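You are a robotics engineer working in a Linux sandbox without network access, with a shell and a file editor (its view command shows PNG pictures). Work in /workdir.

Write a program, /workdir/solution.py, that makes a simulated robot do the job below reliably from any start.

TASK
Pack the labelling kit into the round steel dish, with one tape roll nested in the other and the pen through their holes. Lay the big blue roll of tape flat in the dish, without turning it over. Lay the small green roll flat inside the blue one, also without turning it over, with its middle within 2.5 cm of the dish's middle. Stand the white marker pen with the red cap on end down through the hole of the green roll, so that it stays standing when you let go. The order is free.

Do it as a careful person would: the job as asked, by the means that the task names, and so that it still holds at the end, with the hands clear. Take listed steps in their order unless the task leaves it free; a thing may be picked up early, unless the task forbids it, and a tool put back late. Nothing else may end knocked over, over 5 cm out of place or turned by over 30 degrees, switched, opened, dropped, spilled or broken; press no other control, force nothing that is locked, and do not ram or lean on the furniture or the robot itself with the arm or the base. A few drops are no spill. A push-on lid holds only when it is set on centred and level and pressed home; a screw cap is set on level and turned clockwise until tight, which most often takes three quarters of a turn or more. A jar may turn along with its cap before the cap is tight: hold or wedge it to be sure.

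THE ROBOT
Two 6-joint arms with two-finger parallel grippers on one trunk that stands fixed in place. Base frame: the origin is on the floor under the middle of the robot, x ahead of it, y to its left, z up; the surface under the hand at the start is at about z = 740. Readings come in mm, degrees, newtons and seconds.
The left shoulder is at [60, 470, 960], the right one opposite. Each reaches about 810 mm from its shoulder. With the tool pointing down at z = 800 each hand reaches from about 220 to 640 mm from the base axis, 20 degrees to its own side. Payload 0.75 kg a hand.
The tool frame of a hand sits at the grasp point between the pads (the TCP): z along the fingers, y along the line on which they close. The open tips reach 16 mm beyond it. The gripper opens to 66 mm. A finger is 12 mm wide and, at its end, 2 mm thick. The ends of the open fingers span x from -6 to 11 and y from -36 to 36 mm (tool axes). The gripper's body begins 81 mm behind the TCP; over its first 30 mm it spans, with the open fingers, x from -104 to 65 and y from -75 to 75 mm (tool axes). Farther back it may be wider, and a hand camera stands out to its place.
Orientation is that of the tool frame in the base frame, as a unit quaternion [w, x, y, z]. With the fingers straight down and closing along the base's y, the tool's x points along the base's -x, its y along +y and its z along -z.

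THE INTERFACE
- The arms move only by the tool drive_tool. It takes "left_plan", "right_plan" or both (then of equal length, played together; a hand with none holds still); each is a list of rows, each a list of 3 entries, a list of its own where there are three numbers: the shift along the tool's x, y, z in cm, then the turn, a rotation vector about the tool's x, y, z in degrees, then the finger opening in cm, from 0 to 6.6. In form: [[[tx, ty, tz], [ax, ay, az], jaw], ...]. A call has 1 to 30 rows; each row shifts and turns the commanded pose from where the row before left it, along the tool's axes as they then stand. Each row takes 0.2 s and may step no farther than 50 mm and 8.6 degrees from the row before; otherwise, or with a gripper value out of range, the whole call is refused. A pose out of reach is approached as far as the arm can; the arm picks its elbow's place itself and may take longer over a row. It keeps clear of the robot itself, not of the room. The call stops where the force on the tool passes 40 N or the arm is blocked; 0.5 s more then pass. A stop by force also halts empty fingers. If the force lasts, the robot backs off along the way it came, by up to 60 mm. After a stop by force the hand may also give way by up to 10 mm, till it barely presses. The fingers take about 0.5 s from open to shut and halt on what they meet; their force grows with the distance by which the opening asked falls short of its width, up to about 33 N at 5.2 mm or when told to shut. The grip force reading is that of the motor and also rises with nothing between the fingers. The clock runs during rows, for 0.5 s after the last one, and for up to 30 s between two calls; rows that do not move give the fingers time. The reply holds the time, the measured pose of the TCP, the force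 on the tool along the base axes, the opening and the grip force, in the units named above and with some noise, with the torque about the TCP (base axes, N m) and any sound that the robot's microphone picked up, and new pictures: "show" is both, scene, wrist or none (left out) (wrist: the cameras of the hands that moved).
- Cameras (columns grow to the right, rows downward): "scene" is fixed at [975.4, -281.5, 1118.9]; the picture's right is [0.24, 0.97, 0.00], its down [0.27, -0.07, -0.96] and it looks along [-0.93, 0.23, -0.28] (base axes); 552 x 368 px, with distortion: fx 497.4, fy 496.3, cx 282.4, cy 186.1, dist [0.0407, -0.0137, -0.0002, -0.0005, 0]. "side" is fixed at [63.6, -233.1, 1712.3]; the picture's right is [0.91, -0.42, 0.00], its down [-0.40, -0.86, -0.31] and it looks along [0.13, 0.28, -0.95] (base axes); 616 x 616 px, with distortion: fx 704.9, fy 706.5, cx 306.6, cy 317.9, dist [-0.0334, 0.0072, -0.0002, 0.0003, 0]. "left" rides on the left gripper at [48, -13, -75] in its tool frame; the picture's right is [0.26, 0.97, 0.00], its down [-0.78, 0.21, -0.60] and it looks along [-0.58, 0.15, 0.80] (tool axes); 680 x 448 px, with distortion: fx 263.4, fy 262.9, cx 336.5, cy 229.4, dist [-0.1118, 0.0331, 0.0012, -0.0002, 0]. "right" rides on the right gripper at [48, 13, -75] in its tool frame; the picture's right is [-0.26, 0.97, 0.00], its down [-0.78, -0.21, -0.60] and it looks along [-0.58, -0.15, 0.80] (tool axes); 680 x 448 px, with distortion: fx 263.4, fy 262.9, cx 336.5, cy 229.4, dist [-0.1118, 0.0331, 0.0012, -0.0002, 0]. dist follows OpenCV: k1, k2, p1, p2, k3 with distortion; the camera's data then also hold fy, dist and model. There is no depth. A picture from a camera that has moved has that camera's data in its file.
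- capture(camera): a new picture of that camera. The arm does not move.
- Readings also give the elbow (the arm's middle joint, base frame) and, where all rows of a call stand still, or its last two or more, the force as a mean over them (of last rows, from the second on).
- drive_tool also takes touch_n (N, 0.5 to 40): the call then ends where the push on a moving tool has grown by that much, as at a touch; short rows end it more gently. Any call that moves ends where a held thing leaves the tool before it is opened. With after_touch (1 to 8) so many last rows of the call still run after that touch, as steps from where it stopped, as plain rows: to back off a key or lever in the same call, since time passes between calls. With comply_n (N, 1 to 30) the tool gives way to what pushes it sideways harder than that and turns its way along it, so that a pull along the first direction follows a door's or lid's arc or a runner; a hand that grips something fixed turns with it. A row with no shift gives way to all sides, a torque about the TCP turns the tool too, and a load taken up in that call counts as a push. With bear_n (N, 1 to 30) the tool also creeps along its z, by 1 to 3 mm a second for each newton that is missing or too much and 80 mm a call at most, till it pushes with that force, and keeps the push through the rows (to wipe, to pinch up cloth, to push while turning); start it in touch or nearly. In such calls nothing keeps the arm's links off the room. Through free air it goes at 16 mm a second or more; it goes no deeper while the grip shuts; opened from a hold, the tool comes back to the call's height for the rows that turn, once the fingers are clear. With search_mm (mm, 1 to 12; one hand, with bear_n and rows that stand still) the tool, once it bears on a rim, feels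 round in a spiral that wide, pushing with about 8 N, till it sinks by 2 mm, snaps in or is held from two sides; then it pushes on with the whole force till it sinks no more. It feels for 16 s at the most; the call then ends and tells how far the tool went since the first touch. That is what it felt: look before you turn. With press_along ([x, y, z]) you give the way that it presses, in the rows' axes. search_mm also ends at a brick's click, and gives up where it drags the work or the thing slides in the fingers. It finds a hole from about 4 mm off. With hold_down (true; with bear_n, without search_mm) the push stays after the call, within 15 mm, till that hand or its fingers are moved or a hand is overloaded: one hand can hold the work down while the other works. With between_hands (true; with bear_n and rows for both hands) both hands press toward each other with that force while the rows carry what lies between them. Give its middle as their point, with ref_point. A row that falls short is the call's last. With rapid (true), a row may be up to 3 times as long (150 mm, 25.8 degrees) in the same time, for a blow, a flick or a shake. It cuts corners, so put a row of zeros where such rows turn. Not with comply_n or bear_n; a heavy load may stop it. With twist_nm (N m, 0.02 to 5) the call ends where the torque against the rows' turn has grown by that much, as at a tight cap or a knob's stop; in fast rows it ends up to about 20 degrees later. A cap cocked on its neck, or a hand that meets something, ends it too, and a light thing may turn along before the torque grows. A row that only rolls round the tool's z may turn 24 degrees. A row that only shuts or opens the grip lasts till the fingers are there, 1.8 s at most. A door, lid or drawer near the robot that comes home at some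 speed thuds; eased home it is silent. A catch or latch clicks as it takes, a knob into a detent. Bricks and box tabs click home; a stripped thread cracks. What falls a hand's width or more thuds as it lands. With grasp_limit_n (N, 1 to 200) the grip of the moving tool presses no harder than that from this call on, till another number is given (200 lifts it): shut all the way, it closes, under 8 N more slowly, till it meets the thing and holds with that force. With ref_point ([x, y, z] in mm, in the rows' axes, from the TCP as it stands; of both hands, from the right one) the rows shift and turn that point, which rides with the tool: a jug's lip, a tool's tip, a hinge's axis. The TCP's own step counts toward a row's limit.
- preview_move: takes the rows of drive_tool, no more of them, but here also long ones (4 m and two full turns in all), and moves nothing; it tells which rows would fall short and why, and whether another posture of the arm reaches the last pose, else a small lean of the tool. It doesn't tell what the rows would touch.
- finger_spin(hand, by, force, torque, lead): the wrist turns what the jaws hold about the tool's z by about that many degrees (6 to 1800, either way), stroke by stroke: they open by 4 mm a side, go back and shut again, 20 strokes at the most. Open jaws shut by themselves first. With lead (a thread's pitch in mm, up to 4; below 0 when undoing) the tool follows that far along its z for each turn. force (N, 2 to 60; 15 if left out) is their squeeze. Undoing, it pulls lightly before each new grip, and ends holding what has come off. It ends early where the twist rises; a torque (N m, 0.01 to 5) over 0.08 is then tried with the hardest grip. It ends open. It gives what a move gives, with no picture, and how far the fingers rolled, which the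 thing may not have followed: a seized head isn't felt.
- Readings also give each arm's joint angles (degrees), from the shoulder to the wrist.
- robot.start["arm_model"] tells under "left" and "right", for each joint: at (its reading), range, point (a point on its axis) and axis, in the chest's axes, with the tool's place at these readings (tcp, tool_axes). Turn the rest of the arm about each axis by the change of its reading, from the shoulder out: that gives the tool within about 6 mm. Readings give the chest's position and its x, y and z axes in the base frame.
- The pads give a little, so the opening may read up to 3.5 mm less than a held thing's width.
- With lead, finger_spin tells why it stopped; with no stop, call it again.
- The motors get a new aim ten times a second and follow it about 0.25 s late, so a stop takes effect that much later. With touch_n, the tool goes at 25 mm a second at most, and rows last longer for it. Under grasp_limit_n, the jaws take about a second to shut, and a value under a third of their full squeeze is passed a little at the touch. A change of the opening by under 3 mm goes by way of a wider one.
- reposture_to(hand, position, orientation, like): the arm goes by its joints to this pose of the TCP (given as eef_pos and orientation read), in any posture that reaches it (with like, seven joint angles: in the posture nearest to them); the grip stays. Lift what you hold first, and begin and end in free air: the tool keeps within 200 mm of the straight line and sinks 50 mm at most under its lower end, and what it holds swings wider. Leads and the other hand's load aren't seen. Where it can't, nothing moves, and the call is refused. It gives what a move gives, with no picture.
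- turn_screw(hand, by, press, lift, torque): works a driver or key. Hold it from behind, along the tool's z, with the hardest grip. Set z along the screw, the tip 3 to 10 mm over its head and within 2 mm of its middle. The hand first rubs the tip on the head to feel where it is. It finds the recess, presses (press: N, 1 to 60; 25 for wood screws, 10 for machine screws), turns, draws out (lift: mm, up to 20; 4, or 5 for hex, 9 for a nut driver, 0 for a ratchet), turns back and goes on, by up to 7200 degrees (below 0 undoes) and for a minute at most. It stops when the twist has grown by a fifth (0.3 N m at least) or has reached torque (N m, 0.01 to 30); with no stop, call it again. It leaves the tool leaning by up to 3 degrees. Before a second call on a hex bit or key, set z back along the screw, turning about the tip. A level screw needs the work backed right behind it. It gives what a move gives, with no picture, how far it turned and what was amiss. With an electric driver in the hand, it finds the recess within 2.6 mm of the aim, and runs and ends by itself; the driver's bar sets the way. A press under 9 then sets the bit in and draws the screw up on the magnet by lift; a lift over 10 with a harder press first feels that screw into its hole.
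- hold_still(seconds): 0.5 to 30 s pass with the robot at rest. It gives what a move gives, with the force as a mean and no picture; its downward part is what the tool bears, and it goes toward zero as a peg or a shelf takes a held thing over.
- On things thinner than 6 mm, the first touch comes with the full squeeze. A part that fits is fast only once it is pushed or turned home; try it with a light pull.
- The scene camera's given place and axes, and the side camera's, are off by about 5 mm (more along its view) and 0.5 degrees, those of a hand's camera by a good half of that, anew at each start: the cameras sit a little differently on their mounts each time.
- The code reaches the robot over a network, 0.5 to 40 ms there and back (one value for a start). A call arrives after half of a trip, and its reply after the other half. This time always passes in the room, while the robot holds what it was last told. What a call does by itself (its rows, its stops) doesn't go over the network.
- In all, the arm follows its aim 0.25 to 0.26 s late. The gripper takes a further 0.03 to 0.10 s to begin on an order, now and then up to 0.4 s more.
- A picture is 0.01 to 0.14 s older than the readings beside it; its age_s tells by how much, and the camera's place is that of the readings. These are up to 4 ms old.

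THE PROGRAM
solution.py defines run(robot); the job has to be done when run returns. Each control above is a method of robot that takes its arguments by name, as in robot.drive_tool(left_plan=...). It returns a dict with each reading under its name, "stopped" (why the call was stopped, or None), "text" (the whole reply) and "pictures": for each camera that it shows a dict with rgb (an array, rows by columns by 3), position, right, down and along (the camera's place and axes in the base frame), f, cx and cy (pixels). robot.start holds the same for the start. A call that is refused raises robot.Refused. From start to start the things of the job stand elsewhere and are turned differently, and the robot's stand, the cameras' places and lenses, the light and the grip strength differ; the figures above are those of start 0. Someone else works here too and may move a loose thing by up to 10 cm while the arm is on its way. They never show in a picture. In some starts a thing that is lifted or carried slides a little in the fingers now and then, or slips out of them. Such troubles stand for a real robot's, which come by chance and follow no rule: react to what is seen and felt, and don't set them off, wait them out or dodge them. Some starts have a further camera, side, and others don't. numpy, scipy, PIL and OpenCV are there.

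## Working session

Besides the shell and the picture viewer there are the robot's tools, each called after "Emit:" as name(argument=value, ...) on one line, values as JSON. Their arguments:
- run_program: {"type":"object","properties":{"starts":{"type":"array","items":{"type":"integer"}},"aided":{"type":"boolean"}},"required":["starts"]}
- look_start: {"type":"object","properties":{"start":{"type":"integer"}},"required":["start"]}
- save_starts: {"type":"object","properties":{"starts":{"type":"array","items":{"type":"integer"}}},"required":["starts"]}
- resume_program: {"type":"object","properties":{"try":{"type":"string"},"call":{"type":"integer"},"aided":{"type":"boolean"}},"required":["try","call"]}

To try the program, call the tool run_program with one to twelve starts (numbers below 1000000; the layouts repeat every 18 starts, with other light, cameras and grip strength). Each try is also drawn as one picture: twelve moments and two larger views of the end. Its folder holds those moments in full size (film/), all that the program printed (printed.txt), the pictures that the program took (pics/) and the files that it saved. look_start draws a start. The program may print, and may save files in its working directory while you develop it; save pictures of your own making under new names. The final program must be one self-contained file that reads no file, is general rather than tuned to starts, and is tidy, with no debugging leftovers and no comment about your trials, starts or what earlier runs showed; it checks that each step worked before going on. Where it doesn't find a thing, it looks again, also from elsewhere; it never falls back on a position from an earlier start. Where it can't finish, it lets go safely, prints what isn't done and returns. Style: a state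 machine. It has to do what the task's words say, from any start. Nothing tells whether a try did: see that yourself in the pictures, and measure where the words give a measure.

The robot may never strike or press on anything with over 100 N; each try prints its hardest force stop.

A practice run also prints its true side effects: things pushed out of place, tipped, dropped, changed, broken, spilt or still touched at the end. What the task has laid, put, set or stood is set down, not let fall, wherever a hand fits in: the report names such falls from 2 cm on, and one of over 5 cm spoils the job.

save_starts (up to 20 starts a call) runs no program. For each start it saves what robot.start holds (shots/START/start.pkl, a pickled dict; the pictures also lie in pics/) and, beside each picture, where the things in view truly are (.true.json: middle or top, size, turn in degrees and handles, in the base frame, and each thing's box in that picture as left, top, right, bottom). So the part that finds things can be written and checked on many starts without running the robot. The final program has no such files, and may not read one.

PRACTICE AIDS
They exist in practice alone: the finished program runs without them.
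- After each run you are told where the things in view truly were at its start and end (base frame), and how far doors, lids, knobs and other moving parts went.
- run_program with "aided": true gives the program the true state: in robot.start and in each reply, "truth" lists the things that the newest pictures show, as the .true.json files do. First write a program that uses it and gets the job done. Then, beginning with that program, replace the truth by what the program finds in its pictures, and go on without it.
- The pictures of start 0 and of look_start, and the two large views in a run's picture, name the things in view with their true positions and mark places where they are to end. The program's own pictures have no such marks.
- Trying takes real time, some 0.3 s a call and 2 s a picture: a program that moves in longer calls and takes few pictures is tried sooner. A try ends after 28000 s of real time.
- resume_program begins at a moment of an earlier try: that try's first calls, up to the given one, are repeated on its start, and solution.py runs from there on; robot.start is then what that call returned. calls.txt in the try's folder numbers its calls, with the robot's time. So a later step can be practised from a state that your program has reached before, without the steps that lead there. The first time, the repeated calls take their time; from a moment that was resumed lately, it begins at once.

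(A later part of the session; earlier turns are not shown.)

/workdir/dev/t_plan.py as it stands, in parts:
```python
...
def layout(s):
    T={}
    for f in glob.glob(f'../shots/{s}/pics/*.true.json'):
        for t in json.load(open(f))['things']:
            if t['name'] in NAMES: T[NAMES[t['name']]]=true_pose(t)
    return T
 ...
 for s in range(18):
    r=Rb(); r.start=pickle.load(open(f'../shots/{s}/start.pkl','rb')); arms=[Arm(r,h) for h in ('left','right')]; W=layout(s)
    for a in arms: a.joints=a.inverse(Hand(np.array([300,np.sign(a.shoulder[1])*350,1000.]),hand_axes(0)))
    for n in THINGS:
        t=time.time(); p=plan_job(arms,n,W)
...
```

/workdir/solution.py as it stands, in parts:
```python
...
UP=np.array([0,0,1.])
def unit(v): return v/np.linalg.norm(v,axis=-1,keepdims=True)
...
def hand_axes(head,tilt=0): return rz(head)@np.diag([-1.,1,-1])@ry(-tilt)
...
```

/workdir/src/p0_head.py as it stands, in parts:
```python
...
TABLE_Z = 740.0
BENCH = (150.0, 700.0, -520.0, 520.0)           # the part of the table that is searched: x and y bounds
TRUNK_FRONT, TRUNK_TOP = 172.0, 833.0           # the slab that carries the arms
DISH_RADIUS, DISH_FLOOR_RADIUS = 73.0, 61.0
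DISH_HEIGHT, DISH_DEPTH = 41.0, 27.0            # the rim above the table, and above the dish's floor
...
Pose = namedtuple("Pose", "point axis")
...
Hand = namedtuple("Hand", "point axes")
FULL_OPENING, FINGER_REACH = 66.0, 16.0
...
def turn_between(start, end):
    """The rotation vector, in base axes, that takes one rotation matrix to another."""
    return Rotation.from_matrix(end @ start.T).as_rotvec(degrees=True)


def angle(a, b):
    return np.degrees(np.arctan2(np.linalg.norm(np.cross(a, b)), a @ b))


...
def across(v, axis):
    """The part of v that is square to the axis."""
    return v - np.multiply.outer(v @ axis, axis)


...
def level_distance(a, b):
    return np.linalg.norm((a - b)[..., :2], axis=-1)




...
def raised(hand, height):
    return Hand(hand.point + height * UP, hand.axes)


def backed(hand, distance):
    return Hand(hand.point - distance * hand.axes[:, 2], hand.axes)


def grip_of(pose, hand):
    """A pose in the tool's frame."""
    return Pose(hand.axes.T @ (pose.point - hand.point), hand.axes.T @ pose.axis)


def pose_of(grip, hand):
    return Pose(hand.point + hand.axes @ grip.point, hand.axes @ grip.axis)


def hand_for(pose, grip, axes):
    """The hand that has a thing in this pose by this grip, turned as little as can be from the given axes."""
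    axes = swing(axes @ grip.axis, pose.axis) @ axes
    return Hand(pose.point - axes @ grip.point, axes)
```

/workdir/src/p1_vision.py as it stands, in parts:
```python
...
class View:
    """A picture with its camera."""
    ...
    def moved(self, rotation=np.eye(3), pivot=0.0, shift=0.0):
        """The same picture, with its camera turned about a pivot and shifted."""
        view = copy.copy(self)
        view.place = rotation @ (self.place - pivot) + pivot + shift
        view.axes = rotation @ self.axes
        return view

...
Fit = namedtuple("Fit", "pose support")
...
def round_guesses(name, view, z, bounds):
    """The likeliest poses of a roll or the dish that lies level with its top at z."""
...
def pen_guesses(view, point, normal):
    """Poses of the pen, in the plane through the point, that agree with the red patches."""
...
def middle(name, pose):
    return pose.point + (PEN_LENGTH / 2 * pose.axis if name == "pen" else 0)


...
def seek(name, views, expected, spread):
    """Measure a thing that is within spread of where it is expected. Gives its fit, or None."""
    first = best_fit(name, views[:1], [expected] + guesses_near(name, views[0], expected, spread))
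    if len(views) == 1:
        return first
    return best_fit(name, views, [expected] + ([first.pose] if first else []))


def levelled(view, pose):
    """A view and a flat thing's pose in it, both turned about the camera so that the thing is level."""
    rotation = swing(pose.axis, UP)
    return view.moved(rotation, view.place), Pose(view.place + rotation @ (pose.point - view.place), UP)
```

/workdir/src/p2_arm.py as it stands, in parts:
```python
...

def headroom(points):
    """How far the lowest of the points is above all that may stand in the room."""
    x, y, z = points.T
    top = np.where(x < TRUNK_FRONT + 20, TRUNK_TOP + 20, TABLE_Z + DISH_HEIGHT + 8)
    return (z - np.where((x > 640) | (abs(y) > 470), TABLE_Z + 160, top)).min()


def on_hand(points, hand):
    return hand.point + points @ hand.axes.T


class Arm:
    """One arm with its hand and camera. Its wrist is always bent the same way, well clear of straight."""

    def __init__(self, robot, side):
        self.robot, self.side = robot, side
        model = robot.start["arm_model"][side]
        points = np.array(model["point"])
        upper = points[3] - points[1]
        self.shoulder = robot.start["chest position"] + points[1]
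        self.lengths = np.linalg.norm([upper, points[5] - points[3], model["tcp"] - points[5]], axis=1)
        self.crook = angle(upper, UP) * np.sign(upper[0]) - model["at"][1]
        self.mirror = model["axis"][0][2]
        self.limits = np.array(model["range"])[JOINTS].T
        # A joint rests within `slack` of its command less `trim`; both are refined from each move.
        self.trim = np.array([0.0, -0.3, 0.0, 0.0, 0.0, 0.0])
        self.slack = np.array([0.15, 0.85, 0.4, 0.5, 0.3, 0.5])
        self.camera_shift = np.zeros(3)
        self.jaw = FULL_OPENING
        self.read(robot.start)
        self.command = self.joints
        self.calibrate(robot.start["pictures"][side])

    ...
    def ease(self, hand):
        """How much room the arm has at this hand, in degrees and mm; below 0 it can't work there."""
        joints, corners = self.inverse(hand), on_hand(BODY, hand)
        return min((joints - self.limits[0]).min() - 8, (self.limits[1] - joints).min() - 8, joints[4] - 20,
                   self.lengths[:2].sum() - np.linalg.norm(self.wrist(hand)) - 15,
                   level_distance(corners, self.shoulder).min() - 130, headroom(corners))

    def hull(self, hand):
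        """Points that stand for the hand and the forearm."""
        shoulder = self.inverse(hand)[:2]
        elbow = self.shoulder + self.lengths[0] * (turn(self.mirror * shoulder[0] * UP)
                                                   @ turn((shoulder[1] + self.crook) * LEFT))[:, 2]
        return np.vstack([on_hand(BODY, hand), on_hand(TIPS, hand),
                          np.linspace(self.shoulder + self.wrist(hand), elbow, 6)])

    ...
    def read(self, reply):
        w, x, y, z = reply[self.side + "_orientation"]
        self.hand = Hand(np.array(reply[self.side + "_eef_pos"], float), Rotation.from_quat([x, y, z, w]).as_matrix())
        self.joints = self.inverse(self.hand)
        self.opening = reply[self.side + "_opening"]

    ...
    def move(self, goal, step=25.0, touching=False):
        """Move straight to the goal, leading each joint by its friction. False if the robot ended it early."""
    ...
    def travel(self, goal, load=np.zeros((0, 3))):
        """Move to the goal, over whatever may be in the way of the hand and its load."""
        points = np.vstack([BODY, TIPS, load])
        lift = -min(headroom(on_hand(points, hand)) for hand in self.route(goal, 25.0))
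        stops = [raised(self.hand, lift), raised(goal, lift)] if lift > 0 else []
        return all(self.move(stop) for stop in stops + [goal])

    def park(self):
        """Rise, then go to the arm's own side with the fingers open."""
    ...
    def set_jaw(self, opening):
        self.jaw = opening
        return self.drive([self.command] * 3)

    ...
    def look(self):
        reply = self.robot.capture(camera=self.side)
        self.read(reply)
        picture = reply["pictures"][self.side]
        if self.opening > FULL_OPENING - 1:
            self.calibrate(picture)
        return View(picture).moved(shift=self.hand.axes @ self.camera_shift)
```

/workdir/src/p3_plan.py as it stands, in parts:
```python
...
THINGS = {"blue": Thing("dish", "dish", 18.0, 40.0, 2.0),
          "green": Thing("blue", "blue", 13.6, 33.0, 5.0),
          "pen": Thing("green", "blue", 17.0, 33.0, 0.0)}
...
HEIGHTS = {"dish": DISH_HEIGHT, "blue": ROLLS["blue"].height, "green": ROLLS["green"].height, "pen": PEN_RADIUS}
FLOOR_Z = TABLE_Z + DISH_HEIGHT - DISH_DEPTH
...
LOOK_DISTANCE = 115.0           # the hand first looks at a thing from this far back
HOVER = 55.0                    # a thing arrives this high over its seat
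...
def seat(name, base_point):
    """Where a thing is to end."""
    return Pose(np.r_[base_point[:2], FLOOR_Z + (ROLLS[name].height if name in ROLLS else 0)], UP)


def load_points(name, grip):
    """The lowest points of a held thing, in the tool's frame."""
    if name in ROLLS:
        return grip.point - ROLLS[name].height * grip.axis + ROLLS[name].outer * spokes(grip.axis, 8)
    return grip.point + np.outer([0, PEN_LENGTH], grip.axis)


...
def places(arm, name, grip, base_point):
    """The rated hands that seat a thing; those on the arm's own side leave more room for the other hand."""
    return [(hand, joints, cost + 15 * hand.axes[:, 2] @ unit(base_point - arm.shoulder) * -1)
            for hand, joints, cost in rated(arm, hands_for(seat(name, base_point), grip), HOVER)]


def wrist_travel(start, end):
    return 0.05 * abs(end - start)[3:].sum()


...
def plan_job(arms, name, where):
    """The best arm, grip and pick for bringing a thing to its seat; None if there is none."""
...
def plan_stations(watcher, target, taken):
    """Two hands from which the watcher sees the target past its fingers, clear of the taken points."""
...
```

```bash
cd /workdir; python3 - <<'E'
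s=open('src/p2_arm.py').read()
old=s[s.index('def headroom'):s.index('def on_hand')]
new='''class Room:
    """What the hands keep above: small things on the table, the dish, the trunk and the gear round the bench."""

    def __init__(self):
        self.dish = None

    def headroom(self, points):
        x, y, z = points.T
        top = np.full(len(points), TABLE_Z + 35)
        if self.dish is not None:
            top[level_distance(points, self.dish) < DISH_RADIUS + 45] = TABLE_Z + DISH_HEIGHT + 10
        top[x < TRUNK_FRONT + 20] = TRUNK_TOP + 20
        top[(x > BENCH[1] - 40) | (abs(y) > BENCH[3] - 40)] = TABLE_Z + 160
        return (z - top).min()


'''
s=s.replace(old,new)
s=s.replace('''def __init__(self, robot, side):
        self.robot, self.side = robot, side''','''def __init__(self, robot, side, room):
        self.robot, self.side, self.room = robot, side, room''')
s=s.replace(' - 130, headroom(corners))',' - 130, self.room.headroom(corners))').replace('-min(headroom(','-min(self.room.headroom(')
open('src/p2_arm.py','w').write(s)
s=open('dev/t_plan.py').read()
s=s.replace("arms=[Arm(r,h) for h in ('left','right')]; W=layout(s)","W=layout(s); room=Room(); room.dish=W['dish'].point; arms=[Arm(r,h,room) for h in ('left','right')]").replace("for n in THINGS","for n in ['pen']")
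open('dev/t_plan.py','w').write(s)
E
cat > src/p4_job.py <<'E'


# ---------------------------------------------------------------- the job

class State(Enum):
    CHOOSE = auto()         # take up the first thing that isn't in place
    SEARCH = auto()         # find it and the dish
    APPROACH = auto()       # plan, and look at it from close by
    GRASP = auto()          # go down to it, shut the fingers and lift it
    CARRY = auto()          # bring it over the dish and the other hand's camera beside it
    LOWER = auto()          # steer it down onto its seat
    RELEASE = auto()        # let go and draw back
    INSPECT = auto()        # measure all that should be in place by now
    LOST = auto()           # it has left the fingers
    PUT_DOWN = auto()       # lay it on the table again
    FINISH = auto()         # hands clear, and tell what isn't done


TASKS = {"blue": "the blue roll is not laid flat in the dish",
         "green": "the green roll is not laid flat in the blue one",
         "pen": "the pen is not standing in the green roll"}
ATTEMPTS = 8                    # for each thing
LEVELS = (36.0, 9.0, -2.0)      # heights over its seat at which a thing is measured on its way down
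LOOKOUTS = [(x, y, head, tilt) for x, y in ((280, 180), (420, 180), (300, 330)) for head in (0, -50)
            for tilt in (0, 25)]


class Job:
    def __init__(self, robot):
        self.robot = robot
        self.room = Room()
        self.arms = [Arm(robot, side, self.room) for side in ("left", "right")]
        self.unused = [View(picture) for picture in robot.start["pictures"].values()]
        self.fixed_cameras = [camera for camera in robot.start["pictures"] if camera in ("side", "scene")]
        self.where = {}                     # the last known pose of each thing
        self.done = set()
        self.attempts = Counter()
        self.name = None                    # the thing in work
        self.holder = self.watcher = None
        self.grip = None                    # the thing's pose in the holder's tool frame
        self.pick = None                    # the holder's hand that takes it from the table
        self.stations = None                # the watcher's two hands

    def run(self):
        state = State.CHOOSE
        while state:
            state = getattr(self, state.name.lower())()

    # States

    def choose(self):
        self.name = next((name for name in THINGS if name not in self.done), None)
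        if self.name is None or self.attempts[self.name] == ATTEMPTS:
            return State.FINISH
        self.attempts[self.name] += 1
        return State.SEARCH

    def search(self):
        if "dish" in self.where and self.name in self.where:
            return State.APPROACH
        sightings = {name: [] for name in ("dish", *THINGS) if name not in self.where}
        for views in self.surveys():
            for name, fits in sightings.items():
                fits += [fit for view in views if (fit := sight(name, view))]
                if pose := agreed(name, fits):
                    self.where[name] = pose
            if "dish" in self.where and self.name in self.where:
                self.room.dish = self.where["dish"].point
                return State.APPROACH
        return State.FINISH

    def approach(self):
        plan = plan_job(self.arms, self.name, self.where)
        if plan is None:
            return State.FINISH
        self.holder, self.grip, self.pick = plan
        self.watcher = next(arm for arm in self.arms if arm is not self.holder)
        self.watcher.park()
        self.holder.jaw = FULL_OPENING
        expected = self.where.pop(self.name)
        if not self.holder.travel(backed(self.pick, LOOK_DISTANCE)):
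            return State.CHOOSE
        fit = seek(self.name, [self.holder.look()], expected, 130)
        if fit is None:
            return State.CHOOSE
        self.where[self.name] = fit.pose
        if level_distance(fit.pose.point, expected.point) > 45 or angle(fit.pose.axis, expected.axis) > 15:
            return State.CHOOSE
        return State.GRASP

    def grasp(self):
        arm, thing = self.holder, THINGS[self.name]
        arm.jaw = thing.gape
        for distance, tolerance in ((45.0, 12.0), (0.0, 5.0)):
            expected = self.where[self.name]
            self.pick = hand_for(expected, self.grip, self.pick.axes)
            arrived = arm.move(backed(self.pick, distance), 12.0, touching=distance == 0)
            fit = arrived and best_fit(self.name, [arm.look()], [expected], (10, 10, 2), 1.5)
            if not fit or np.linalg.norm(fit.pose.point - expected.point) > tolerance:
                arm.move(backed(arm.hand, LOOK_DISTANCE - distance))
                return State.CHOOSE
            self.where[self.name] = fit.pose
        self.pick = hand_for(self.where[self.name], self.grip, self.pick.axes)
        arm.move(raised(self.pick, -2.0 if self.name == "pen" else 0.0), 4.0, touching=True)
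        arm.set_jaw(0.0)
        self.pick = arm.hand
        if not self.holds():
            arm.set_jaw(thing.gape)
            arm.move(backed(arm.hand, LOOK_DISTANCE))
            return State.CHOOSE
        arm.move(raised(arm.hand, HOVER + FLOOR_Z - TABLE_Z), 15.0)
        return State.CARRY if self.holds() else State.LOST

    def carry(self):
        arm, dish = self.holder, self.where["dish"].point
        ends = sorted(places(arm, self.name, self.grip, dish), key=lambda end: end[2] + wrist_travel(arm.joints, end[1]))
        for hand, _, _ in ends:
            self.stations = plan_stations(self.watcher, dish, np.vstack([arm.hull(hand), arm.hull(raised(hand, HOVER))]))
            if self.stations:
                arrived = arm.travel(raised(hand, HOVER), load_points(self.name, self.grip))
                if not self.holds():
                    return State.LOST
                return State.LOWER if arrived and self.watcher.travel(self.stations[0]) else State.PUT_DOWN
        return State.PUT_DOWN

    def lower(self):
        arm, thing = self.holder, THINGS[self.name]
        dish, level = self.where["dish"].point, -1
        for _ in range(12):
            self.where[self.name] = pose_of(self.grip, arm.hand)
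            seen = self.watch()
            arm.set_jaw(0.0)
            if not self.holds():
                return State.LOST
            if self.name not in seen or thing.base not in seen:
                return State.PUT_DOWN
            pose = seen[self.name]
            self.grip = grip_of(pose, arm.hand)
            goal = seat(self.name, seen[thing.base].point)
            height, tilt = pose.point[2] - goal.point[2], angle(pose.axis, UP)
            shy = thing.shy * unit(across(arm.hand.axes[:, 1] * np.sign(self.grip.point[1]), UP))

            def aim(rise):
                return goal.point + rise * UP + shy * np.clip(1 - rise / 50, 0, 1)

            off = level_distance(pose.point, aim(height))
            print("   lower", level, "h %.1f off %.1f tilt %.1f" % (height, off, tilt), (pose.point - aim(height)).round(1))
            if level == len(LEVELS) - 1 and height < 2 and off < 5 and tilt < (2.0 if self.name == "pen" else 4.0):
                return State.RELEASE
            if level < 0 or off < 2.5 and tilt < 2.0:
                level = min(level + 1, len(LEVELS) - 1)
            target = hand_for(Pose(aim(LEVELS[level]), UP), self.grip, arm.hand.axes)
            arm.move(target, 6.0, touching=level > 0)
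        return State.PUT_DOWN

    def release(self):
        arm = self.holder
        arm.set_jaw(FULL_OPENING if self.name == "pen" else THINGS[self.name].width + 4)
        arm.move(backed(arm.hand, 30.0), 6.0, touching=True)
        arm.move(backed(arm.hand, 40.0))
        arm.park()
        self.done.add(self.name)
        return State.INSPECT

    def inspect(self):
        seen = self.watch()
        self.done = {name for name in self.done if in_place(name, seen)}
        for name in THINGS:
            if name in seen:
                print("   inspect", name, (seen[name].point - seat(name, seen[THINGS[name].base].point).point).round(1)
                      if THINGS[name].base in seen else None, angle(seen[name].axis, UP).round(1))
        if self.name not in seen:
            del self.where[self.name]
        return State.CHOOSE

    def lost(self):
        self.where.pop(self.name, None)
        self.holder.park()
        return State.CHOOSE

    def put_down(self):
        arm = self.holder
        arm.move(raised(arm.hand, max(self.pick.point[2] + HOVER + FLOOR_Z - TABLE_Z - arm.hand.point[2], 0)), 10.0)
        self.watcher.park()
        arm.travel(raised(self.pick, HOVER + FLOOR_Z - TABLE_Z), load_points(self.name, self.grip))
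        arm.move(raised(self.pick, -2.0), 8.0, touching=True)
        arm.set_jaw(THINGS[self.name].gape)
        arm.move(backed(arm.hand, LOOK_DISTANCE))
        self.where.pop(self.name, None)
        return State.CHOOSE

    def finish(self):
        for arm in self.arms:
            arm.park()
        for name, task in TASKS.items():
            if name not in self.done:
                print("Not done:", task)
        return None

    # Looking and feeling

    def holds(self):
        """Whether the holder's fingers are as far apart as the thing in work is wide."""
        return abs(self.holder.opening - THINGS[self.name].width + 1) < 6

    def surveys(self):
        """Ever more views of the bench: those of the start, then from the fixed cameras, then from the hands."""
        views, self.unused = self.unused, []
        yield views
        for arm in self.arms:
            arm.park()
        yield [View(self.robot.capture(camera=camera)["pictures"][camera]) for camera in self.fixed_cameras]
        for x, y, head, tilt in LOOKOUTS:
            for arm in self.arms:
                side = np.sign(arm.shoulder[1])
                arm.travel(Hand(np.array([x, side * y, TABLE_Z + 230]), hand_axes(side * head, tilt)))
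                yield [arm.look()]

    def watch(self):
        """Measure the dish, what is in it and the thing in work, from both stations. Gives the poses seen."""
        anchor = THINGS[self.name].anchor
        views = []
        for station in self.stations:
            if np.linalg.norm(station.point - self.watcher.hand.point) > 15:
                self.watcher.travel(station)
            view = self.watcher.look()
            fit = seek(anchor, [view], self.where[anchor], 130)
            if fit is None:
                return {}
            view, pose = levelled(view, fit.pose)
            if not views:
                shift = (pose.point - self.where[anchor].point) * [1, 1, 0]
                for name in {"dish", *self.done}:
                    self.where[name] = Pose(self.where[name].point + shift, self.where[name].axis)
            views.append(view.moved(shift=self.where[anchor].point - pose.point))
        self.stations.reverse()
        self.room.dish = self.where["dish"].point
        seen = {anchor: self.where[anchor]}
        for name in {"dish", self.name, *self.done} - {anchor}:
            if fit := seek(name, views, self.where[name], 70):
                seen[name] = fit.pose
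        self.where.update(seen)
        return seen


def sight(name, view):
    """Find a thing anywhere on the bench, lying on the table or on something low. Gives its fit, or None."""
    for rise in (0, 20, 40):
        z = TABLE_Z + HEIGHTS[name] + rise
        if name == "pen":
            guesses = [guess for guess in pen_guesses(view, z * UP, UP)
                       if BENCH[0] < guess.point[0] < BENCH[1] and BENCH[2] < guess.point[1] < BENCH[3]]
        else:
            guesses = round_guesses(name, view, z, BENCH)
        fit = best_fit(name, [view], guesses, (15, 15, 8), 5.0)
        if fit:
            pose = fit.pose
            if name != "pen" and angle(pose.axis, UP) < 8:
                pose = levelled(view, pose)[1]
            ray = middle(name, pose) - view.place
            axis = unit(across(pose.axis, UP)) if name == "pen" else pose.axis
            return Fit(Pose(pose.point + ray * (z - middle(name, pose)[2]) / ray[2], axis), fit.support)
        if name == "dish":
            return None
    return None


def agreed(name, fits):
    """The pose on which the best supported group of fits agrees; None if that isn't enough to go by."""
    groups = [[fit for fit in fits if level_distance(fit.pose.point, other.pose.point) < 50] for other in fits]
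    group = max(groups, key=lambda group: sum(fit.support for fit in group), default=[])
    if sum(fit.support for fit in group) < (2.8 if name == "dish" else 1):
        return None
    return Pose(np.median([fit.pose.point for fit in group], axis=0), max(group, key=lambda fit: fit.support).pose.axis)


def in_place(name, seen):
    """Whether a thing is seen upright on its seat."""
    base = THINGS[name].base
    if name not in seen or base not in seen:
        return False
    pose, goal = seen[name], seat(name, seen[base].point)
    return level_distance(pose.point, goal.point) < 12 and abs(pose.point[2] - goal.point[2]) < 5 and angle(pose.axis, UP) < 6


def run(robot):
    Job(robot).run()
E
cat > dev/trace.py <<'E'


# ================= development trace (not part of the final program)
import pickle as _pk
np.set_printoptions(suppress=True, linewidth=200, precision=1)
_NAMES={'masking tape':'blue','insulating tape':'green','steel parts dish':'dish','marker pen':'pen'}
class _Robot:
    def __init__(s, r): s.r=r; s.start=r.start; s.Refused=r.Refused; s.n=0; s.log=[]; s.last=r.start; s.pics=0
    def _call(s, f, **k):
        s.n+=1; rep=getattr(s.r,f)(**k); s.last=rep
        s.log.append((f,k,rep))
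        if rep['stopped'] or 'reach' in rep['text'] or 'sound' in rep['text']:
            print('  !! call',s.n,rep['stopped'],[l for l in rep['text'].split('\n') if not l.startswith(('left_','right_','chest','time_s'))])
        if f=='capture':
            t={_NAMES[x['name']]:np.round(x['centre'],1).tolist() for x in rep.get('truth',[]) if x['name'] in _NAMES}
            print('  pic call',s.n,k['camera'],t or '')
        return rep
    def drive_tool(s, **k): return s._call('drive_tool', **k)
    def capture(s, **k): return s._call('capture', **k)
_move=Arm.move
def _tmove(self, goal, step=25.0, touching=False):
    ok=_move(self, goal, step, touching)
    print('  mv',self.robot.n,self.side[0],goal.point.round(),'err',(self.hand.point-goal.point).round(1),turn_between(goal.axes,self.hand.axes).round(1),'q',self.joints.round(),'o',self.opening,'F',np.round(self.robot.last[self.side+'_wrist_force']),'' if ok else 'EARLY')
    return ok
Arm.move=_tmove
_best=best_fit
_FITS=[]
def best_fit(name, views, guesses, slack=(15,15,15), lean=8.0):
    fit=_best(name,views,guesses,slack,lean)
    if fit or len(guesses): _FITS.append((_R.n,name,len(views),fit and (fit.pose.point,fit.pose.axis,fit.support),[(v.place,v.axes) for v in views],[tuple(g) for g in guesses]))
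    if _STATE[0]!='SEARCH': print('    fit',name,len(views),'%s %s s%.1f'%(fit.pose.point.round(1),(fit.pose.axis*57.3).round(1),fit.support) if fit else 'NONE')
    return fit
_STATE=['']
def _wrap(st):
    f=getattr(Job,st.name.lower())
    def g(self):
        _STATE[0]=st.name
        print(st.name,self.name,'call',_R.n,'t',_R.last['time_s'])
        r=f(self)
        if st.name=='SEARCH': print('  where',{k:(v.point.round(),v.axis.round(1)) for k,v in self.where.items()})
        if st.name=='FINISH': print('RESULT',sorted(self.done),dict(self.attempts),'calls',_R.n,'t',_R.last['time_s'],'shift',[a.camera_shift for a in self.arms])
        return r
    setattr(Job,st.name.lower(),g)
for _st in State: _wrap(_st)
def run(robot):
    global _R
    import io,sys,contextlib
    _R=_Robot(robot); buf=io.StringIO()
    try:
        with contextlib.redirect_stdout(buf): Job(_R).run()
    finally:
        open('trace.txt','w').write(buf.getvalue())
        _pk.dump(dict(start=robot.start,log=_R.log,fits=_FITS),open('log.pkl','wb'))
        L=buf.getvalue().split('\n')
        print(' '.join(l.split()[0][:3].lower() for l in L if l[:1].isupper() and l.split()[0].isupper()))
        print('\n'.join(l for l in L if l.startswith(('RESULT','Not done','  !!'))))
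E
cat > build.sh <<'E'
#!/bin/bash
cd /workdir; cat src/p[0-9]*.py > solution.py
if [ "$1" != final ]; then cat dev/trace.py >> solution.py; fi
python3 -m py_compile solution.py; wc -l solution.py
E
chmod +x build.sh; ./build.sh; cd dev; python3 t_plan.py | cut -c1-110
cat > t_sight.py <<'E'
from t_plan import *
exec(open('../src/p4_job.py').read())
np.set_printoptions(precision=1)
for s in sys.argv[1:]:
    st=pickle.load(open(f'../shots/{s}/start.pkl','rb')); T=layout(s); line=f'{s:>3} '; t=time.time()
    for n in ('dish','blue','green','pen'):
        line+='| '+n[0]+' '; F={}
        for c in ('scene','left','right','side'):
            F[c]=r=sight(n,View(st['pictures'][c]))
            line+=('%3.0f/%.1f'%(level_distance(r[0].point,T[n].point),r[1]) if r else '   -   ')+' '
        for cs in (list(F),list(F)[:3]):
            p=agreed(n,[F[c] for c in cs if F[c]]); line+='=%3.0f'%level_distance(p.point,T[n].point) if p else '=  -'
    print(line,'%.1f'%(time.time()-t))
E
python3 t_sight.py $(seq 0 17) $(seq 100 117)
```

```text
1059 solution.py
0 p l ax -65 pick [48 61 51 17 86 40] 1 place [  56   47   84   96   44 -125] 15 st [([264, -230, 905], [67, 3
1 p r ax 57 pick [ 45  56  65  35  39 -66] 5 place [ 45  34 106  88  47  50] 19 st [([345, 99, 905], [51, 55, 
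2 p l ax -65 pick [ 32  31 116  49  24  89] 4 place [  57   37  107  127   38 -149] 16 st [([280, -176, 905], 
3 p l ax -72 pick [ 46  53  66 -13  74 -39] 9 place [  43   41  107  104   60 -147] 4 st [([283, -110, 905], [
4 p l ax -65 pick [ 31  31 114  47  31  79] 11 place [  49   38  106  102   50 -140] 16 st [([258, -139, 905],
5 p l ax -72 pick [ 38  60  52 -18  74 -69] 2 place [  36   42  104  111   55 -146] 4 st [([374, -87, 905], [5
6 p l ax -65 pick [17 52 71 30 54 89] 10 place [ 64  51  77 -93  43 119] 11 st [([468, -166, 917], [49, 54, -9
7 p l ax -72 pick [ 54  61  50 -10  84 -33] 1 place [  49   40  108  110   57 -149] 4 st [([251, -135, 905], [
8 p r ax 57 pick [ 45  54  68  39  41 -76] 5 place [ 46  33 108  90  46  48] 19 st [([331, 98, 905], [52, 54, 
9 p l ax -72 pick [ 44  33 108  21  25 133] 5 place [  52   46   95  123   44 -146] 4 st [([338, -195, 905], [
10 p l ax -65 pick [ 50  61  51  -8  91 -18] 1 place [  54   41   99  103   46 -136] 16 st [([245, -182, 905],
11 p r ax -65 pick [ 49  62  50  21  51 128] 0 place [  45   41   98   95   52 -134] 16 st [([360, 133, 905], 
12 p r ax -65 pick [ 53  45  84  23  31 134] 11 place [  48   34  114  104   52 -146] 16 st [([348, 92, 917], 
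13 p l ax -65 pick [31 45 84 29 58 63] 12 place [  70   37  108 -119   42  146] 16 st [([360, -133, 917], [55,
14 p l ax -65 pick [49 57 60 19 81 43] 5 place [  49   42   96   97   49 -133] 16 st [([282, -164, 905], [68, 
15 p r ax -65 pick [ 48  52  70  25  41 123] 10 place [  44   34  114  100   54 -145] 16 st [([323, 82, 905], 
16 p l ax -72 pick [ 49  44  84 -10  68 -26] 11 place [  48   41  107  108   58 -148] 4 st [([259, -134, 905],
17 p l ax -72 pick [ 44  42  89 -18  60 -50] 11 place [  37   40  107  113   55 -149] 4 st [([360, -85, 905], 
  0 | d  27/2.0   4/1.0    -     79/2.0 = 14= 14| b  36/3.3   5/3.3    -      3/2.7 =  6= 20| g  40/3.2    -       -      7/3.3 = 19= 40| p  10/2.3   7/2.1    -      6/2.6 =  7=  7 1.1
  1 | d  24/1.2    -     27/1.3  43/2.2 =  -=  -| b  19/3.3   3/3.1    -      9/3.3 =  9= 10| g  26/1.5  31/1.4   7/3.3  10/3.3 = 10= 18| p   6/1.8  28/1.6    -      8/2.7 =  6= 16 1.0
  2 | d   6/2.5 336/1.2    -     63/1.9 =  -=  -| b  10/3.3  12/2.4    -      6/3.3 =  9= 11| g   3/3.3    -     15/3.3  21/3.3 = 11=  9| p  11/1.5  26/2.5    -      3/1.9 =  8= 18 1.0
  3 | d  20/2.3  15/1.6  20/1.5  55/1.9 = 17= 11| b   6/3.3  11/3.3    -      4/3.3 =  2=  3| g   4/3.3  33/1.9   9/3.3  13/3.3 =  5=  3| p   3/1.9  26/2.7  19/2.2   5/2.6 =  3=  4 1.1
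  4 | d  10/2.2  16/1.2   8/1.2  60/2.1 = 10= 10| b  16/3.3   6/3.3    -     10/3.3 =  6=  7| g  25/3.2    -      3/3.1  10/3.3 = 10= 14| p  27/2.3   7/2.6  10/1.6   5/1.6 =  8= 10 1.1
  5 | d   6/2.2   9/2.0   9/1.6  44/2.0 =  6=  8| b  14/3.3   3/3.3    -      9/2.8 =  9=  7| g  28/1.5    -     23/3.3  35/3.3 = 26= 16| p   2/2.0  31/2.1    -      9/1.8 =  2= 17 1.0
  6 | d  11/2.2  15/1.2  11/1.7  65/1.6 = 11= 11| b  69/1.1   7/2.8    -     10/3.0 =  8=  7| g   6/2.7    -      1/3.3  25/3.3 =  1=  4| p  17/1.7  16/1.4    -      7/2.2 =  7=  7 1.0
  7 | d  11/1.8  17/1.2    -     67/2.2 =  9=  9| b  52/1.3  17/3.0    -      4/1.9 =  4= 17| g   8/2.8  24/1.5   4/3.3  18/3.3 =  6=  6| p    -     22/2.7  16/1.9  10/2.6 = 16= 14 0.9
  8 | d  24/2.3    -       -     47/1.7 = 36=  -| b 142/1.9  13/3.3    -     13/2.6 =  8= 13| g  11/3.1    -      5/3.3   4/3.3 =  4=  5| p    -     26/1.6   9/2.2   7/1.8 =  9= 18 1.0
  9 | d  21/1.7  15/2.1    -     67/2.1 = 12= 12| b   5/3.3  21/3.3    -     20/2.2 = 17= 12| g  44/1.6  27/3.3   8/3.3  25/2.7 = 16=  8| p  16/1.6   2/2.3    -      1/1.8 =  1=  8 1.0
 10 | d  34/2.1    -       -     42/2.1 =  -=  -| b   4/3.3  14/3.3    -      0/3.3 =  4=  9| g  25/2.5    -      6/3.3  28/3.3 = 12= 12| p   8/2.1  29/2.8    -      5/2.8 =  4= 11 1.0
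 11 | d   4/2.2   6/1.7  17/1.0  13/2.3 =  7=  6| b 176/2.0   9/3.3    -     46/3.2 = 27=  9| g   9/2.8    -      9/3.3  38/3.0 =  5=  4| p    -     13/2.1  21/1.6    -    =  5=  5 1.0
 12 | d 150/1.5  18/1.7    -     76/2.0 =  -=  -| b   3/2.3   2/3.1    -      9/2.2 =  1=  2| g  15/3.2   2/3.3  30/3.3  23/3.3 =  8= 14| p    -      8/2.7  46/1.4    -    = 26= 26 1.0
 13 | d  28/2.1   9/1.5  16/1.9  46/2.0 = 20= 15| b  17/3.3   6/2.6    -      9/3.0 =  9= 11| g  29/3.3    -      5/3.3   2/3.3 =  2= 12| p   3/2.1  13/1.4  12/1.2   6/1.9 =  6=  8 1.1
 14 | d  13/2.1  15/1.3  46/1.5  16/2.2 = 17= 17| b   8/3.3   1/3.3   8/1.7   5/3.3 =  2=  3| g  20/3.3   7/1.8  10/3.3  13/3.3 =  8=  8| p  10/1.8    -       -      1/2.5 =  5= 10 0.8
 15 | d  18/2.3    -       -     38/1.9 =  -=  -| b  10/3.3    -       -      5/3.3 =  3= 10| g   3/3.3    -     10/3.3   5/3.3 =  5=  6| p   4/2.2   4/1.9   4/2.0   5/2.1 =  1=  4 1.1
 16 | d 178/1.4  16/1.2    -     24/2.1 = 14=  -| b  16/3.3   8/2.0    -     13/2.4 =  7=  8| g  12/3.3    -      3/3.3  13/3.3 =  3=  5| p  16/1.8  13/2.0    -       -    = 13= 13 1.0
 17 | d  30/1.9   7/1.9  21/1.6  88/1.3 =  7=  7| b   8/1.6   3/3.3   2/3.3  21/2.5 =  2=  3| g  16/2.6   2/3.3   2/3.1  16/3.3 =  2=  1| p    -      6/1.6  19/1.5   5/2.5 =  5=  7 0.8
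100 | d   1/2.4    -       -     22/1.8 = 10=  -| b   9/3.3  10/3.3    -      6/3.3 =  9= 10| g  22/2.8  21/1.0   2/3.3  33/3.0 = 13=  2| p   8/1.7  23/1.7    -      2/2.6 =  8= 16 0.9
101 | d  17/2.2  13/1.7  12/1.2  27/2.3 = 14= 15| b  35/2.7   6/1.7    -       -    = 19= 19| g  16/3.3    -      6/3.3    -    =  8=  8| p   8/1.9  11/2.5  17/2.2   9/2.0 =  7=  7 2.2
102 | d  18/2.1   3/1.5  24/1.3  64/2.0 =  3=  3| b  30/1.8   1/2.8    -      4/3.0 =  3= 15| g   4/3.3   9/3.0  19/3.3   4/3.3 =  2=  4| p  12/1.9  13/2.1  45/1.5    -    = 15= 15 0.9
103 | d   7/2.2   7/1.6   8/2.0  38/2.0 =  5=  2| b  10/3.3   5/2.5    -     10/3.3 =  9=  5| g   8/3.2    -      3/3.3   5/3.3 =  5=  3| p   4/2.0  13/2.1   9/1.6   6/2.5 =  7=  7 1.1
104 | d  55/1.5    -      8/1.1  29/2.3 = 29=  -| b   7/3.3   7/3.3    -      2/3.3 =  3=  3| g  48/3.0  17/1.8   9/3.3  10/3.3 =  7=  9| p    -       -       -      3/2.5 =  3=  - 0.9
105 | d  19/2.0  16/1.1  13/1.0  83/2.0 = 13= 13| b   4/1.7   7/2.8    -     13/3.2 =  7=  6| g  16/2.9  12/3.3  10/3.3  12/3.3 =  5=  6| p    -     10/2.5   5/1.9   6/2.6 =  2=  5 0.9
106 | d  22/2.2  17/1.2    -     58/2.3 = 19= 19| b 125/1.5   4/1.9    -     20/3.3 = 12=  4| g  15/1.7    -      6/3.3   5/3.3 =  5=  9| p    -     12/2.3    -      3/2.2 =  5= 12 1.0
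107 | d  33/1.8  15/1.8  13/1.8  81/1.8 = 15= 15| b   7/3.3   4/2.4    -     10/3.3 =  7=  5| g 108/1.2  12/1.5   4/3.3   7/3.3 =  4=  8| p  14/1.6  10/2.3  15/2.2   3/2.4 =  5=  7 1.0
108 | d  10/2.1   8/1.0    -     21/2.2 = 11=  4| b  11/3.3   5/3.3    -     32/1.8 = 10=  7| g  17/2.9    -       -     28/2.8 = 15= 17| p    -      5/2.5    -      2/2.4 =  4=  5 1.1
109 | d  27/2.1    -     23/1.3  53/2.1 = 24= 24| b  17/3.3   7/3.1    -      6/3.3 =  5=  5| g  16/3.3  38/1.2  12/3.3   4/3.3 =  5=  8| p   9/2.3  26/1.8    -      9/2.8 =  9= 17 0.9
110 | d  47/1.7    -       -     29/1.8 = 37=  -| b  37/1.7  11/2.4    -      4/3.3 =  8= 22| g  17/2.7    -       -     30/3.3 =  6= 17| p  18/1.5  24/2.5    -      7/2.5 =  7=  4 1.2
111 | d  12/2.3  16/1.5  18/1.6  52/1.9 = 16= 13| b   5/3.3   7/3.3    -     10/3.3 =  7=  6| g  15/3.0  15/2.2  13/3.3  13/3.3 =  9=  5| p   8/2.3  26/2.1  23/1.7   7/2.7 =  6=  5 1.0
112 | d  16/1.8   5/1.1  12/1.3  84/2.3 = 12= 12| b  27/1.7  10/3.3    -      5/3.3 = 10= 16| g  24/3.3    -      9/3.0  13/3.3 =  9= 16| p  24/1.6   8/2.2  10/1.6   7/2.2 =  2=  8 1.1
113 | d 119/1.8  18/1.1   6/1.5  16/2.0 =  4=  -| b   6/2.9   6/2.8    -     15/1.3 =  6=  6| g 207/1.5    -     22/3.3  15/2.3 =  9= 22| p  10/2.5    -       -      3/2.5 =  5= 10 1.0
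114 | d  11/2.2  11/1.3   8/1.4  15/1.8 =  7= 10| b  13/2.4   9/2.1    -      8/2.5 = 10=  8| g  15/3.2   6/3.3   6/3.3   7/2.9 =  4=  6| p   3/1.8  18/1.4    -      6/2.5 =  3=  8 0.9
115 | d  37/1.9   7/1.2    -     14/1.6 = 15= 20| b   5/1.6   9/2.7    -     13/3.3 = 10=  5| g   8/2.8  24/1.1   2/3.3  38/3.3 =  8=  2| p    -     20/2.6  16/1.6   7/1.6 =  9= 12 1.0
116 | d  63/1.9    -       -     51/2.0 =  -=  -| b 191/1.9  12/3.3    -      7/3.3 =  7= 12| g  25/3.2    -      3/3.3  39/2.3 =  7= 13| p    -     27/1.5   9/1.9   1/2.2 =  9= 17 1.0
117 | d  19/1.8  24/1.3    -     13/1.7 = 13= 13| b  19/1.7  14/3.3    -     14/2.1 = 14=  7| g  10/2.4    -       -     43/3.0 = 43= 10| p   3/1.6   9/1.8    -      1/2.2 =  1=  3 1.2
```

```bash
cd /workdir; python3 - <<'E'
s=open('src/p4_job.py').read()
old=s[s.index('def sight(name, view)'):s.index('def agreed')]
new='''def sight(name, view, fixed):
    """Find a thing anywhere on the bench. A hand's camera, unlike a fixed one, may be some degrees off level."""
    z = TABLE_Z + HEIGHTS[name]
    for rise in (0,) if fixed else (0, 25):
        if name == "pen":
            guesses = [guess for guess in pen_guesses(view, (z + rise) * UP, UP)
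                       if BENCH[0] < guess.point[0] < BENCH[1] and BENCH[2] < guess.point[1] < BENCH[3]]
        else:
            guesses = round_guesses(name, view, z + rise, BENCH)
        if fit := best_fit(name, [view], guesses, *(((15, 15, 2), 1.0) if fixed else ())):
            pose = fit.pose
            if name != "pen" and not fixed and angle(pose.axis, UP) < 8:
                pose = levelled(view, pose)[1]
            return Fit(Pose(np.r_[pose.point[:2], z], unit(across(pose.axis, UP)) if name == "pen" else UP), fit.support)
    return None


'''
s=s.replace(old,new)
s=s.replace('''self.unused = [View(picture) for picture in robot.start["pictures"].values()]''','''self.unused = {camera: View(picture) for camera, picture in robot.start["pictures"].items()}''')
s=s.replace('''[fit for view in views if (fit := sight(name, view))]''','''[fit for camera, view in views.items()
                         if (fit := sight(name, view, camera in self.fixed_cameras))]''')
s=s.replace("self.unused, []","self.unused, {}")
s=s.replace('''yield [View(self.robot.capture(camera=camera)["pictures"][camera]) for camera in self.fixed_cameras]''','''yield {camera: View(self.robot.capture(camera=camera)["pictures"][camera]) for camera in self.fixed_cameras}''')
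s=s.replace("yield [arm.look()]","yield {arm.side: arm.look()}")
open('src/p4_job.py','w').write(s)
E
cd dev; sed -i "s/sight(n,View(st\['pictures'\]\[c\]))/sight(n,View(st['pictures'][c]),c in('scene','side'))/" t_sight.py; python3 t_sight.py $(seq 0 17) | cut -c1-200; cd ..; ./build.sh
```

```text
  0 | d  12/1.7   5/1.0    -      5/1.9 =  5=  -| b  11/3.2   6/3.3    -      5/2.7 =  7=  5| g  10/2.8    -       -      8/3.3 =  9= 10| p  14/2.1   9/2.6    -      6/2.5 =  8=  9 1.3
  1 | d 237/1.2  15/1.3  35/1.5   6/1.4 =  6=  -| b   6/3.3   2/3.1    -      7/3.3 =  2=  3| g  10/1.5  28/1.4   5/3.3   8/3.3 =  6= 10| p   4/1.3  28/1.6    -      8/2.5 =  4= 15 1.2
  2 | d   7/2.4 347/1.2    -      3/1.9 =  2=  -| b   9/3.3  11/2.4    -      2/3.3 =  9= 10| g   9/3.3    -      5/3.3   2/3.3 =  5=  7| p  12/2.2  26/2.4    -      3/1.8 =  8= 18 1.3
  3 | d   7/2.2  14/1.6  25/1.6   7/1.8 =  7=  7| b   4/3.3  12/3.3    -      6/3.3 =  4=  8| g   7/3.3  11/3.3   8/3.3   6/3.3 =  2=  7| p   3/1.7  26/2.1  18/1.9   5/2.5 =  3=  4 1.3
  4 | d  24/2.1  15/1.2   3/1.2   2/2.1 =  1=  3| b  28/3.0   7/3.3    -      4/3.3 =  6= 13| g  22/3.3    -      3/3.1   2/3.3 =  3= 13| p  25/2.3   7/2.6   8/1.6   5/1.5 =  7=  8 1.0
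  5 | d   2/2.1  19/1.9   8/1.6   9/1.9 =  4=  8| b   3/3.3   3/3.3    -      9/2.8 =  1=  3| g   3/1.6    -     18/3.3   8/3.3 =  8= 10| p   3/2.0  29/2.1    -      9/1.8 =  3= 16 0.9
  6 | d  12/2.3  10/1.2  11/1.7   4/1.6 = 10= 12| b  14/1.2   7/2.8    -      5/3.0 =  8= 10| g   9/2.6    -      3/3.3   5/3.3 =  5=  3| p  17/1.7  11/2.0    -      7/2.4 =  7=  7 0.9
  7 | d  35/1.7  20/1.2 205/1.0  10/2.2 = 11= 18| b  40/1.2  16/3.0    -     10/1.9 = 10= 23| g  20/2.2  17/1.5   4/3.3  10/3.3 =  8=  7| p    -     24/2.6  16/1.8  10/2.7 = 17= 16 0.9
  8 | d  26/2.3   9/1.1    -     10/1.4 =  9= 17| b  36/1.7   8/3.3    -      7/2.6 =  6= 16| g  12/3.1    -      5/3.3   7/3.3 =  5=  6| p    -     26/1.8   9/2.3   7/1.0 =  9= 18 1.0
  9 | d  19/1.4  33/1.9  21/1.2   5/1.8 = 10= 19| b  11/3.3  21/3.3    -      2/2.2 =  2= 12| g  25/1.7  26/3.3   4/3.3   0/2.7 =  1=  2| p  18/1.6   3/2.4    -      2/1.6 =  2=  9 0.9
 10 | d  13/2.1 503/1.0    -      5/2.1 =  6=  -| b   7/3.3  14/3.3    -      4/3.3 =  3=  4| g   8/2.5    -      3/3.3   4/3.3 =  4=  5| p   7/2.1  26/2.7    -      4/2.7 =  3= 10 1.0
 11 | d  10/2.2   3/1.7   7/1.0   2/2.3 =  1=  3| b  14/1.2  10/3.3    -      3/3.2 =  3=  3| g   9/2.9    -     11/3.3   3/2.9 =  3=  1| p    -     11/2.4  24/1.7    -    =  6=  6 0.8
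 12 | d 164/1.4  31/1.6    -      8/2.3 = 11=  -| b   5/2.3   3/3.1    -      9/2.2 =  4=  3| g   4/3.2   2/3.3  20/3.3  10/3.3 =  3=  2| p    -      8/2.7  46/1.4    -    = 26= 26 0.9
 13 | d   3/1.7   4/1.6  16/1.9   2/2.1 =  1=  1| b   1/3.3   5/2.6    -      4/3.0 =  1=  2| g   3/3.1    -      4/3.3   2/3.3 =  3=  3| p   3/2.2  12/1.4  12/1.2   5/2.0 =  7=  9 0.9
 14 | d  16/2.0  16/1.3  49/1.6   2/2.0 =  8= 15| b   8/3.3   1/3.3   4/1.7   1/3.3 =  1=  0| g  12/3.2   9/1.9  10/3.3   1/3.3 =  3=  8| p  14/1.6    -       -      1/2.5 =  7= 14 0.8
 15 | d   5/2.2 476/1.1    -      4/1.9 =  4=  -| b   5/3.3    -       -      4/3.3 =  2=  5| g   5/3.3    -     11/3.3   2/3.3 =  5=  7| p   4/2.0   4/1.9   3/2.0   5/2.3 =  1=  3 1.0
 16 | d  47/1.2  18/1.2    -      6/2.1 = 12=  -| b  18/3.3  11/2.0    -      6/2.5 =  5=  5| g  17/3.3    -      2/3.3   6/3.3 =  5=  9| p  18/1.6  13/2.0    -       -    = 14= 14 0.9
 17 | d  20/1.9  33/1.8  19/1.7   6/1.3 = 14= 22| b  20/1.6   4/3.3   3/3.3   5/2.5 =  2=  1| g  19/2.7   3/3.3   4/3.1   4/3.3 =  3=  3| p    -      6/1.7  19/1.5   5/2.4 =  5=  7 0.8
1055 solution.py
```

Emit:
run_program(starts=[2], aided=true)

```text
start 2: the program crashed; ended at 6 s after 3 calls; force stops 0; side effects: none; picture: runs/006_start2/film.png
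truly, at the start (base frame, mm): masking tape middle [274.0, 166.0, 752.0], turned -123.0 degrees; steel parts dish middle [280.0, -60.0, 761.0], turned 100.0 degrees; insulating tape middle [348.0, -201.0, 749.0], turned 31.0 degrees; parts dish top [280.0, -60.0, 754.0], turned 100.0 degrees; marker pen middle [392.0, 174.0, 749.0], turned 101.0 degrees; dial cord pulley middle [447.0, 165.0, 756.0], turned to 0.0 degrees (shut 0.0, open 360.0); three pulley bracket middle [455.0, 162.0, 753.0], turned -90.0 degrees; dial cord pulley middle [457.0, 183.0, 744.0], turned to -0.0 degrees (shut 0.0, open 360.0); snapped dial cord middle [497.0, 204.0, 751.0]; 6 mm pan head screw middle [496.0, 191.0, 742.0], turned -158.0 degrees; 5 mm pan head screw middle [486.0, 213.0, 742.0], turned -81.0 degrees; 5 mm pan head screw middle [470.0, 245.0, 742.0], turned 107.0 degrees; split washer middle [479.0, 234.0, 740.0], turned -28.0 degrees; 7 mm pan head screw middle [477.0, 246.0, 742.0], turned 147.0 degrees; 5 mm pan head screw middle [490.0, 234.0, 742.0], turned -66.0 degrees; 7 mm pan head screw middle [448.0, 278.0, 742.0], turned -36.0 degrees
truly, at the end (base frame, mm): masking tape middle [274.0, 166.0, 752.0], turned -123.0 degrees; steel parts dish middle [280.0, -60.0, 761.0], turned 100.0 degrees; insulating tape middle [348.0, -201.0, 749.0], turned 31.0 degrees; parts dish top [280.0, -60.0, 754.0], turned 100.0 degrees; marker pen middle [392.0, 174.0, 749.0], turned 101.0 degrees; dial cord pulley middle [447.0, 165.0, 756.0], turned to 0.0 degrees (shut 0.0, open 360.0); dial cord pulley middle [457.0, 183.0, 744.0], turned to -0.0 degrees (shut 0.0, open 360.0); 7 mm pan head screw middle [442.0, 277.0, 742.0], turned -39.0 degrees; dial cord pulley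 middle [456.0, 168.0, 747.0], turned to -0.0 degrees (shut 0.0, open 360.0); three pulley bracket middle [455.0, 162.0, 753.0], turned -90.0 degrees; 7 mm pan head screw middle [448.0, 278.0, 742.0], turned -36.0 degrees; 5 mm pan head screw middle [447.0, 285.0, 742.0], turned -8.0 degrees; 5 mm pan head screw middle [454.0, 275.0, 742.0], turned 119.0 degrees; 7 mm pan head screw middle [454.0, 287.0, 742.0], turned 114.0 degrees; 6 mm pan head screw middle [462.0, 280.0, 742.0], turned -112.0 degrees; 4 mm pan head screw middle [454.0, 295.0, 742.0], turned 53.0 degrees
truly, parts that move: dial cord pulley turns from 0 (shut) to 360 (open) degrees: 0 at the start, 0 to 0 on the way, 0 at the end; dial cord pulley turns from 0 (shut) to 360 (open) degrees: -0 at the start, -0 to -0 on the way, -0 at the end; dial cord pulley turns from 0 (shut) to 360 (open) degrees: -0 at the start, -0 to -0 on the way, -0 at the end
cho sea app

Traceback (most recent call last):
  File "solution.py", line 1049, in run
    with contextlib.redirect_stdout(buf): Job(_R).run()
                                          ~~~~~~~~~~~^^
  File "solution.py", line 763, in run
    state = getattr(self, state.name.lower())()
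  File "solution.py", line 1038, in g
    r=f(self)
  File "solution.py", line 800, in approach
    fit = seek(self.name, [self.holder.look()], expected, 130)
                           ~~~~~~~~~~~~~~~~^^
  File "solution.py", line 591, in look
    self.read(reply)
    ~~~~~~~~~^^^^^^^
  File "solution.py", line 512, in read
    w, x, y, z = reply[self.side + "_orientation"]
                 ~~~~~^^^^^^^^^^^^^^^^^^^^^^^^^^^^
KeyError: 'left_orientation'
```

```bash
cd /workdir; python3 - <<'E'
s=open('src/p2_arm.py').read()
s=s.replace('''        reply = self.robot.capture(camera=self.side)
''','''        reply = self.robot.drive_tool(**{self.side + "_plan": [[[0, 0, 0], [0, 0, 0], self.jaw / 10]]}, show="wrist")
''')
open('src/p2_arm.py','w').write(s)
s=open('dev/trace.py').read()
s=s.replace("if f=='capture':","if rep.get('pictures'):").replace("k['camera'],t","list(rep['pictures']),t")
open('dev/trace.py','w').write(s)
E
./build.sh
```

```text
1055 solution.py
```

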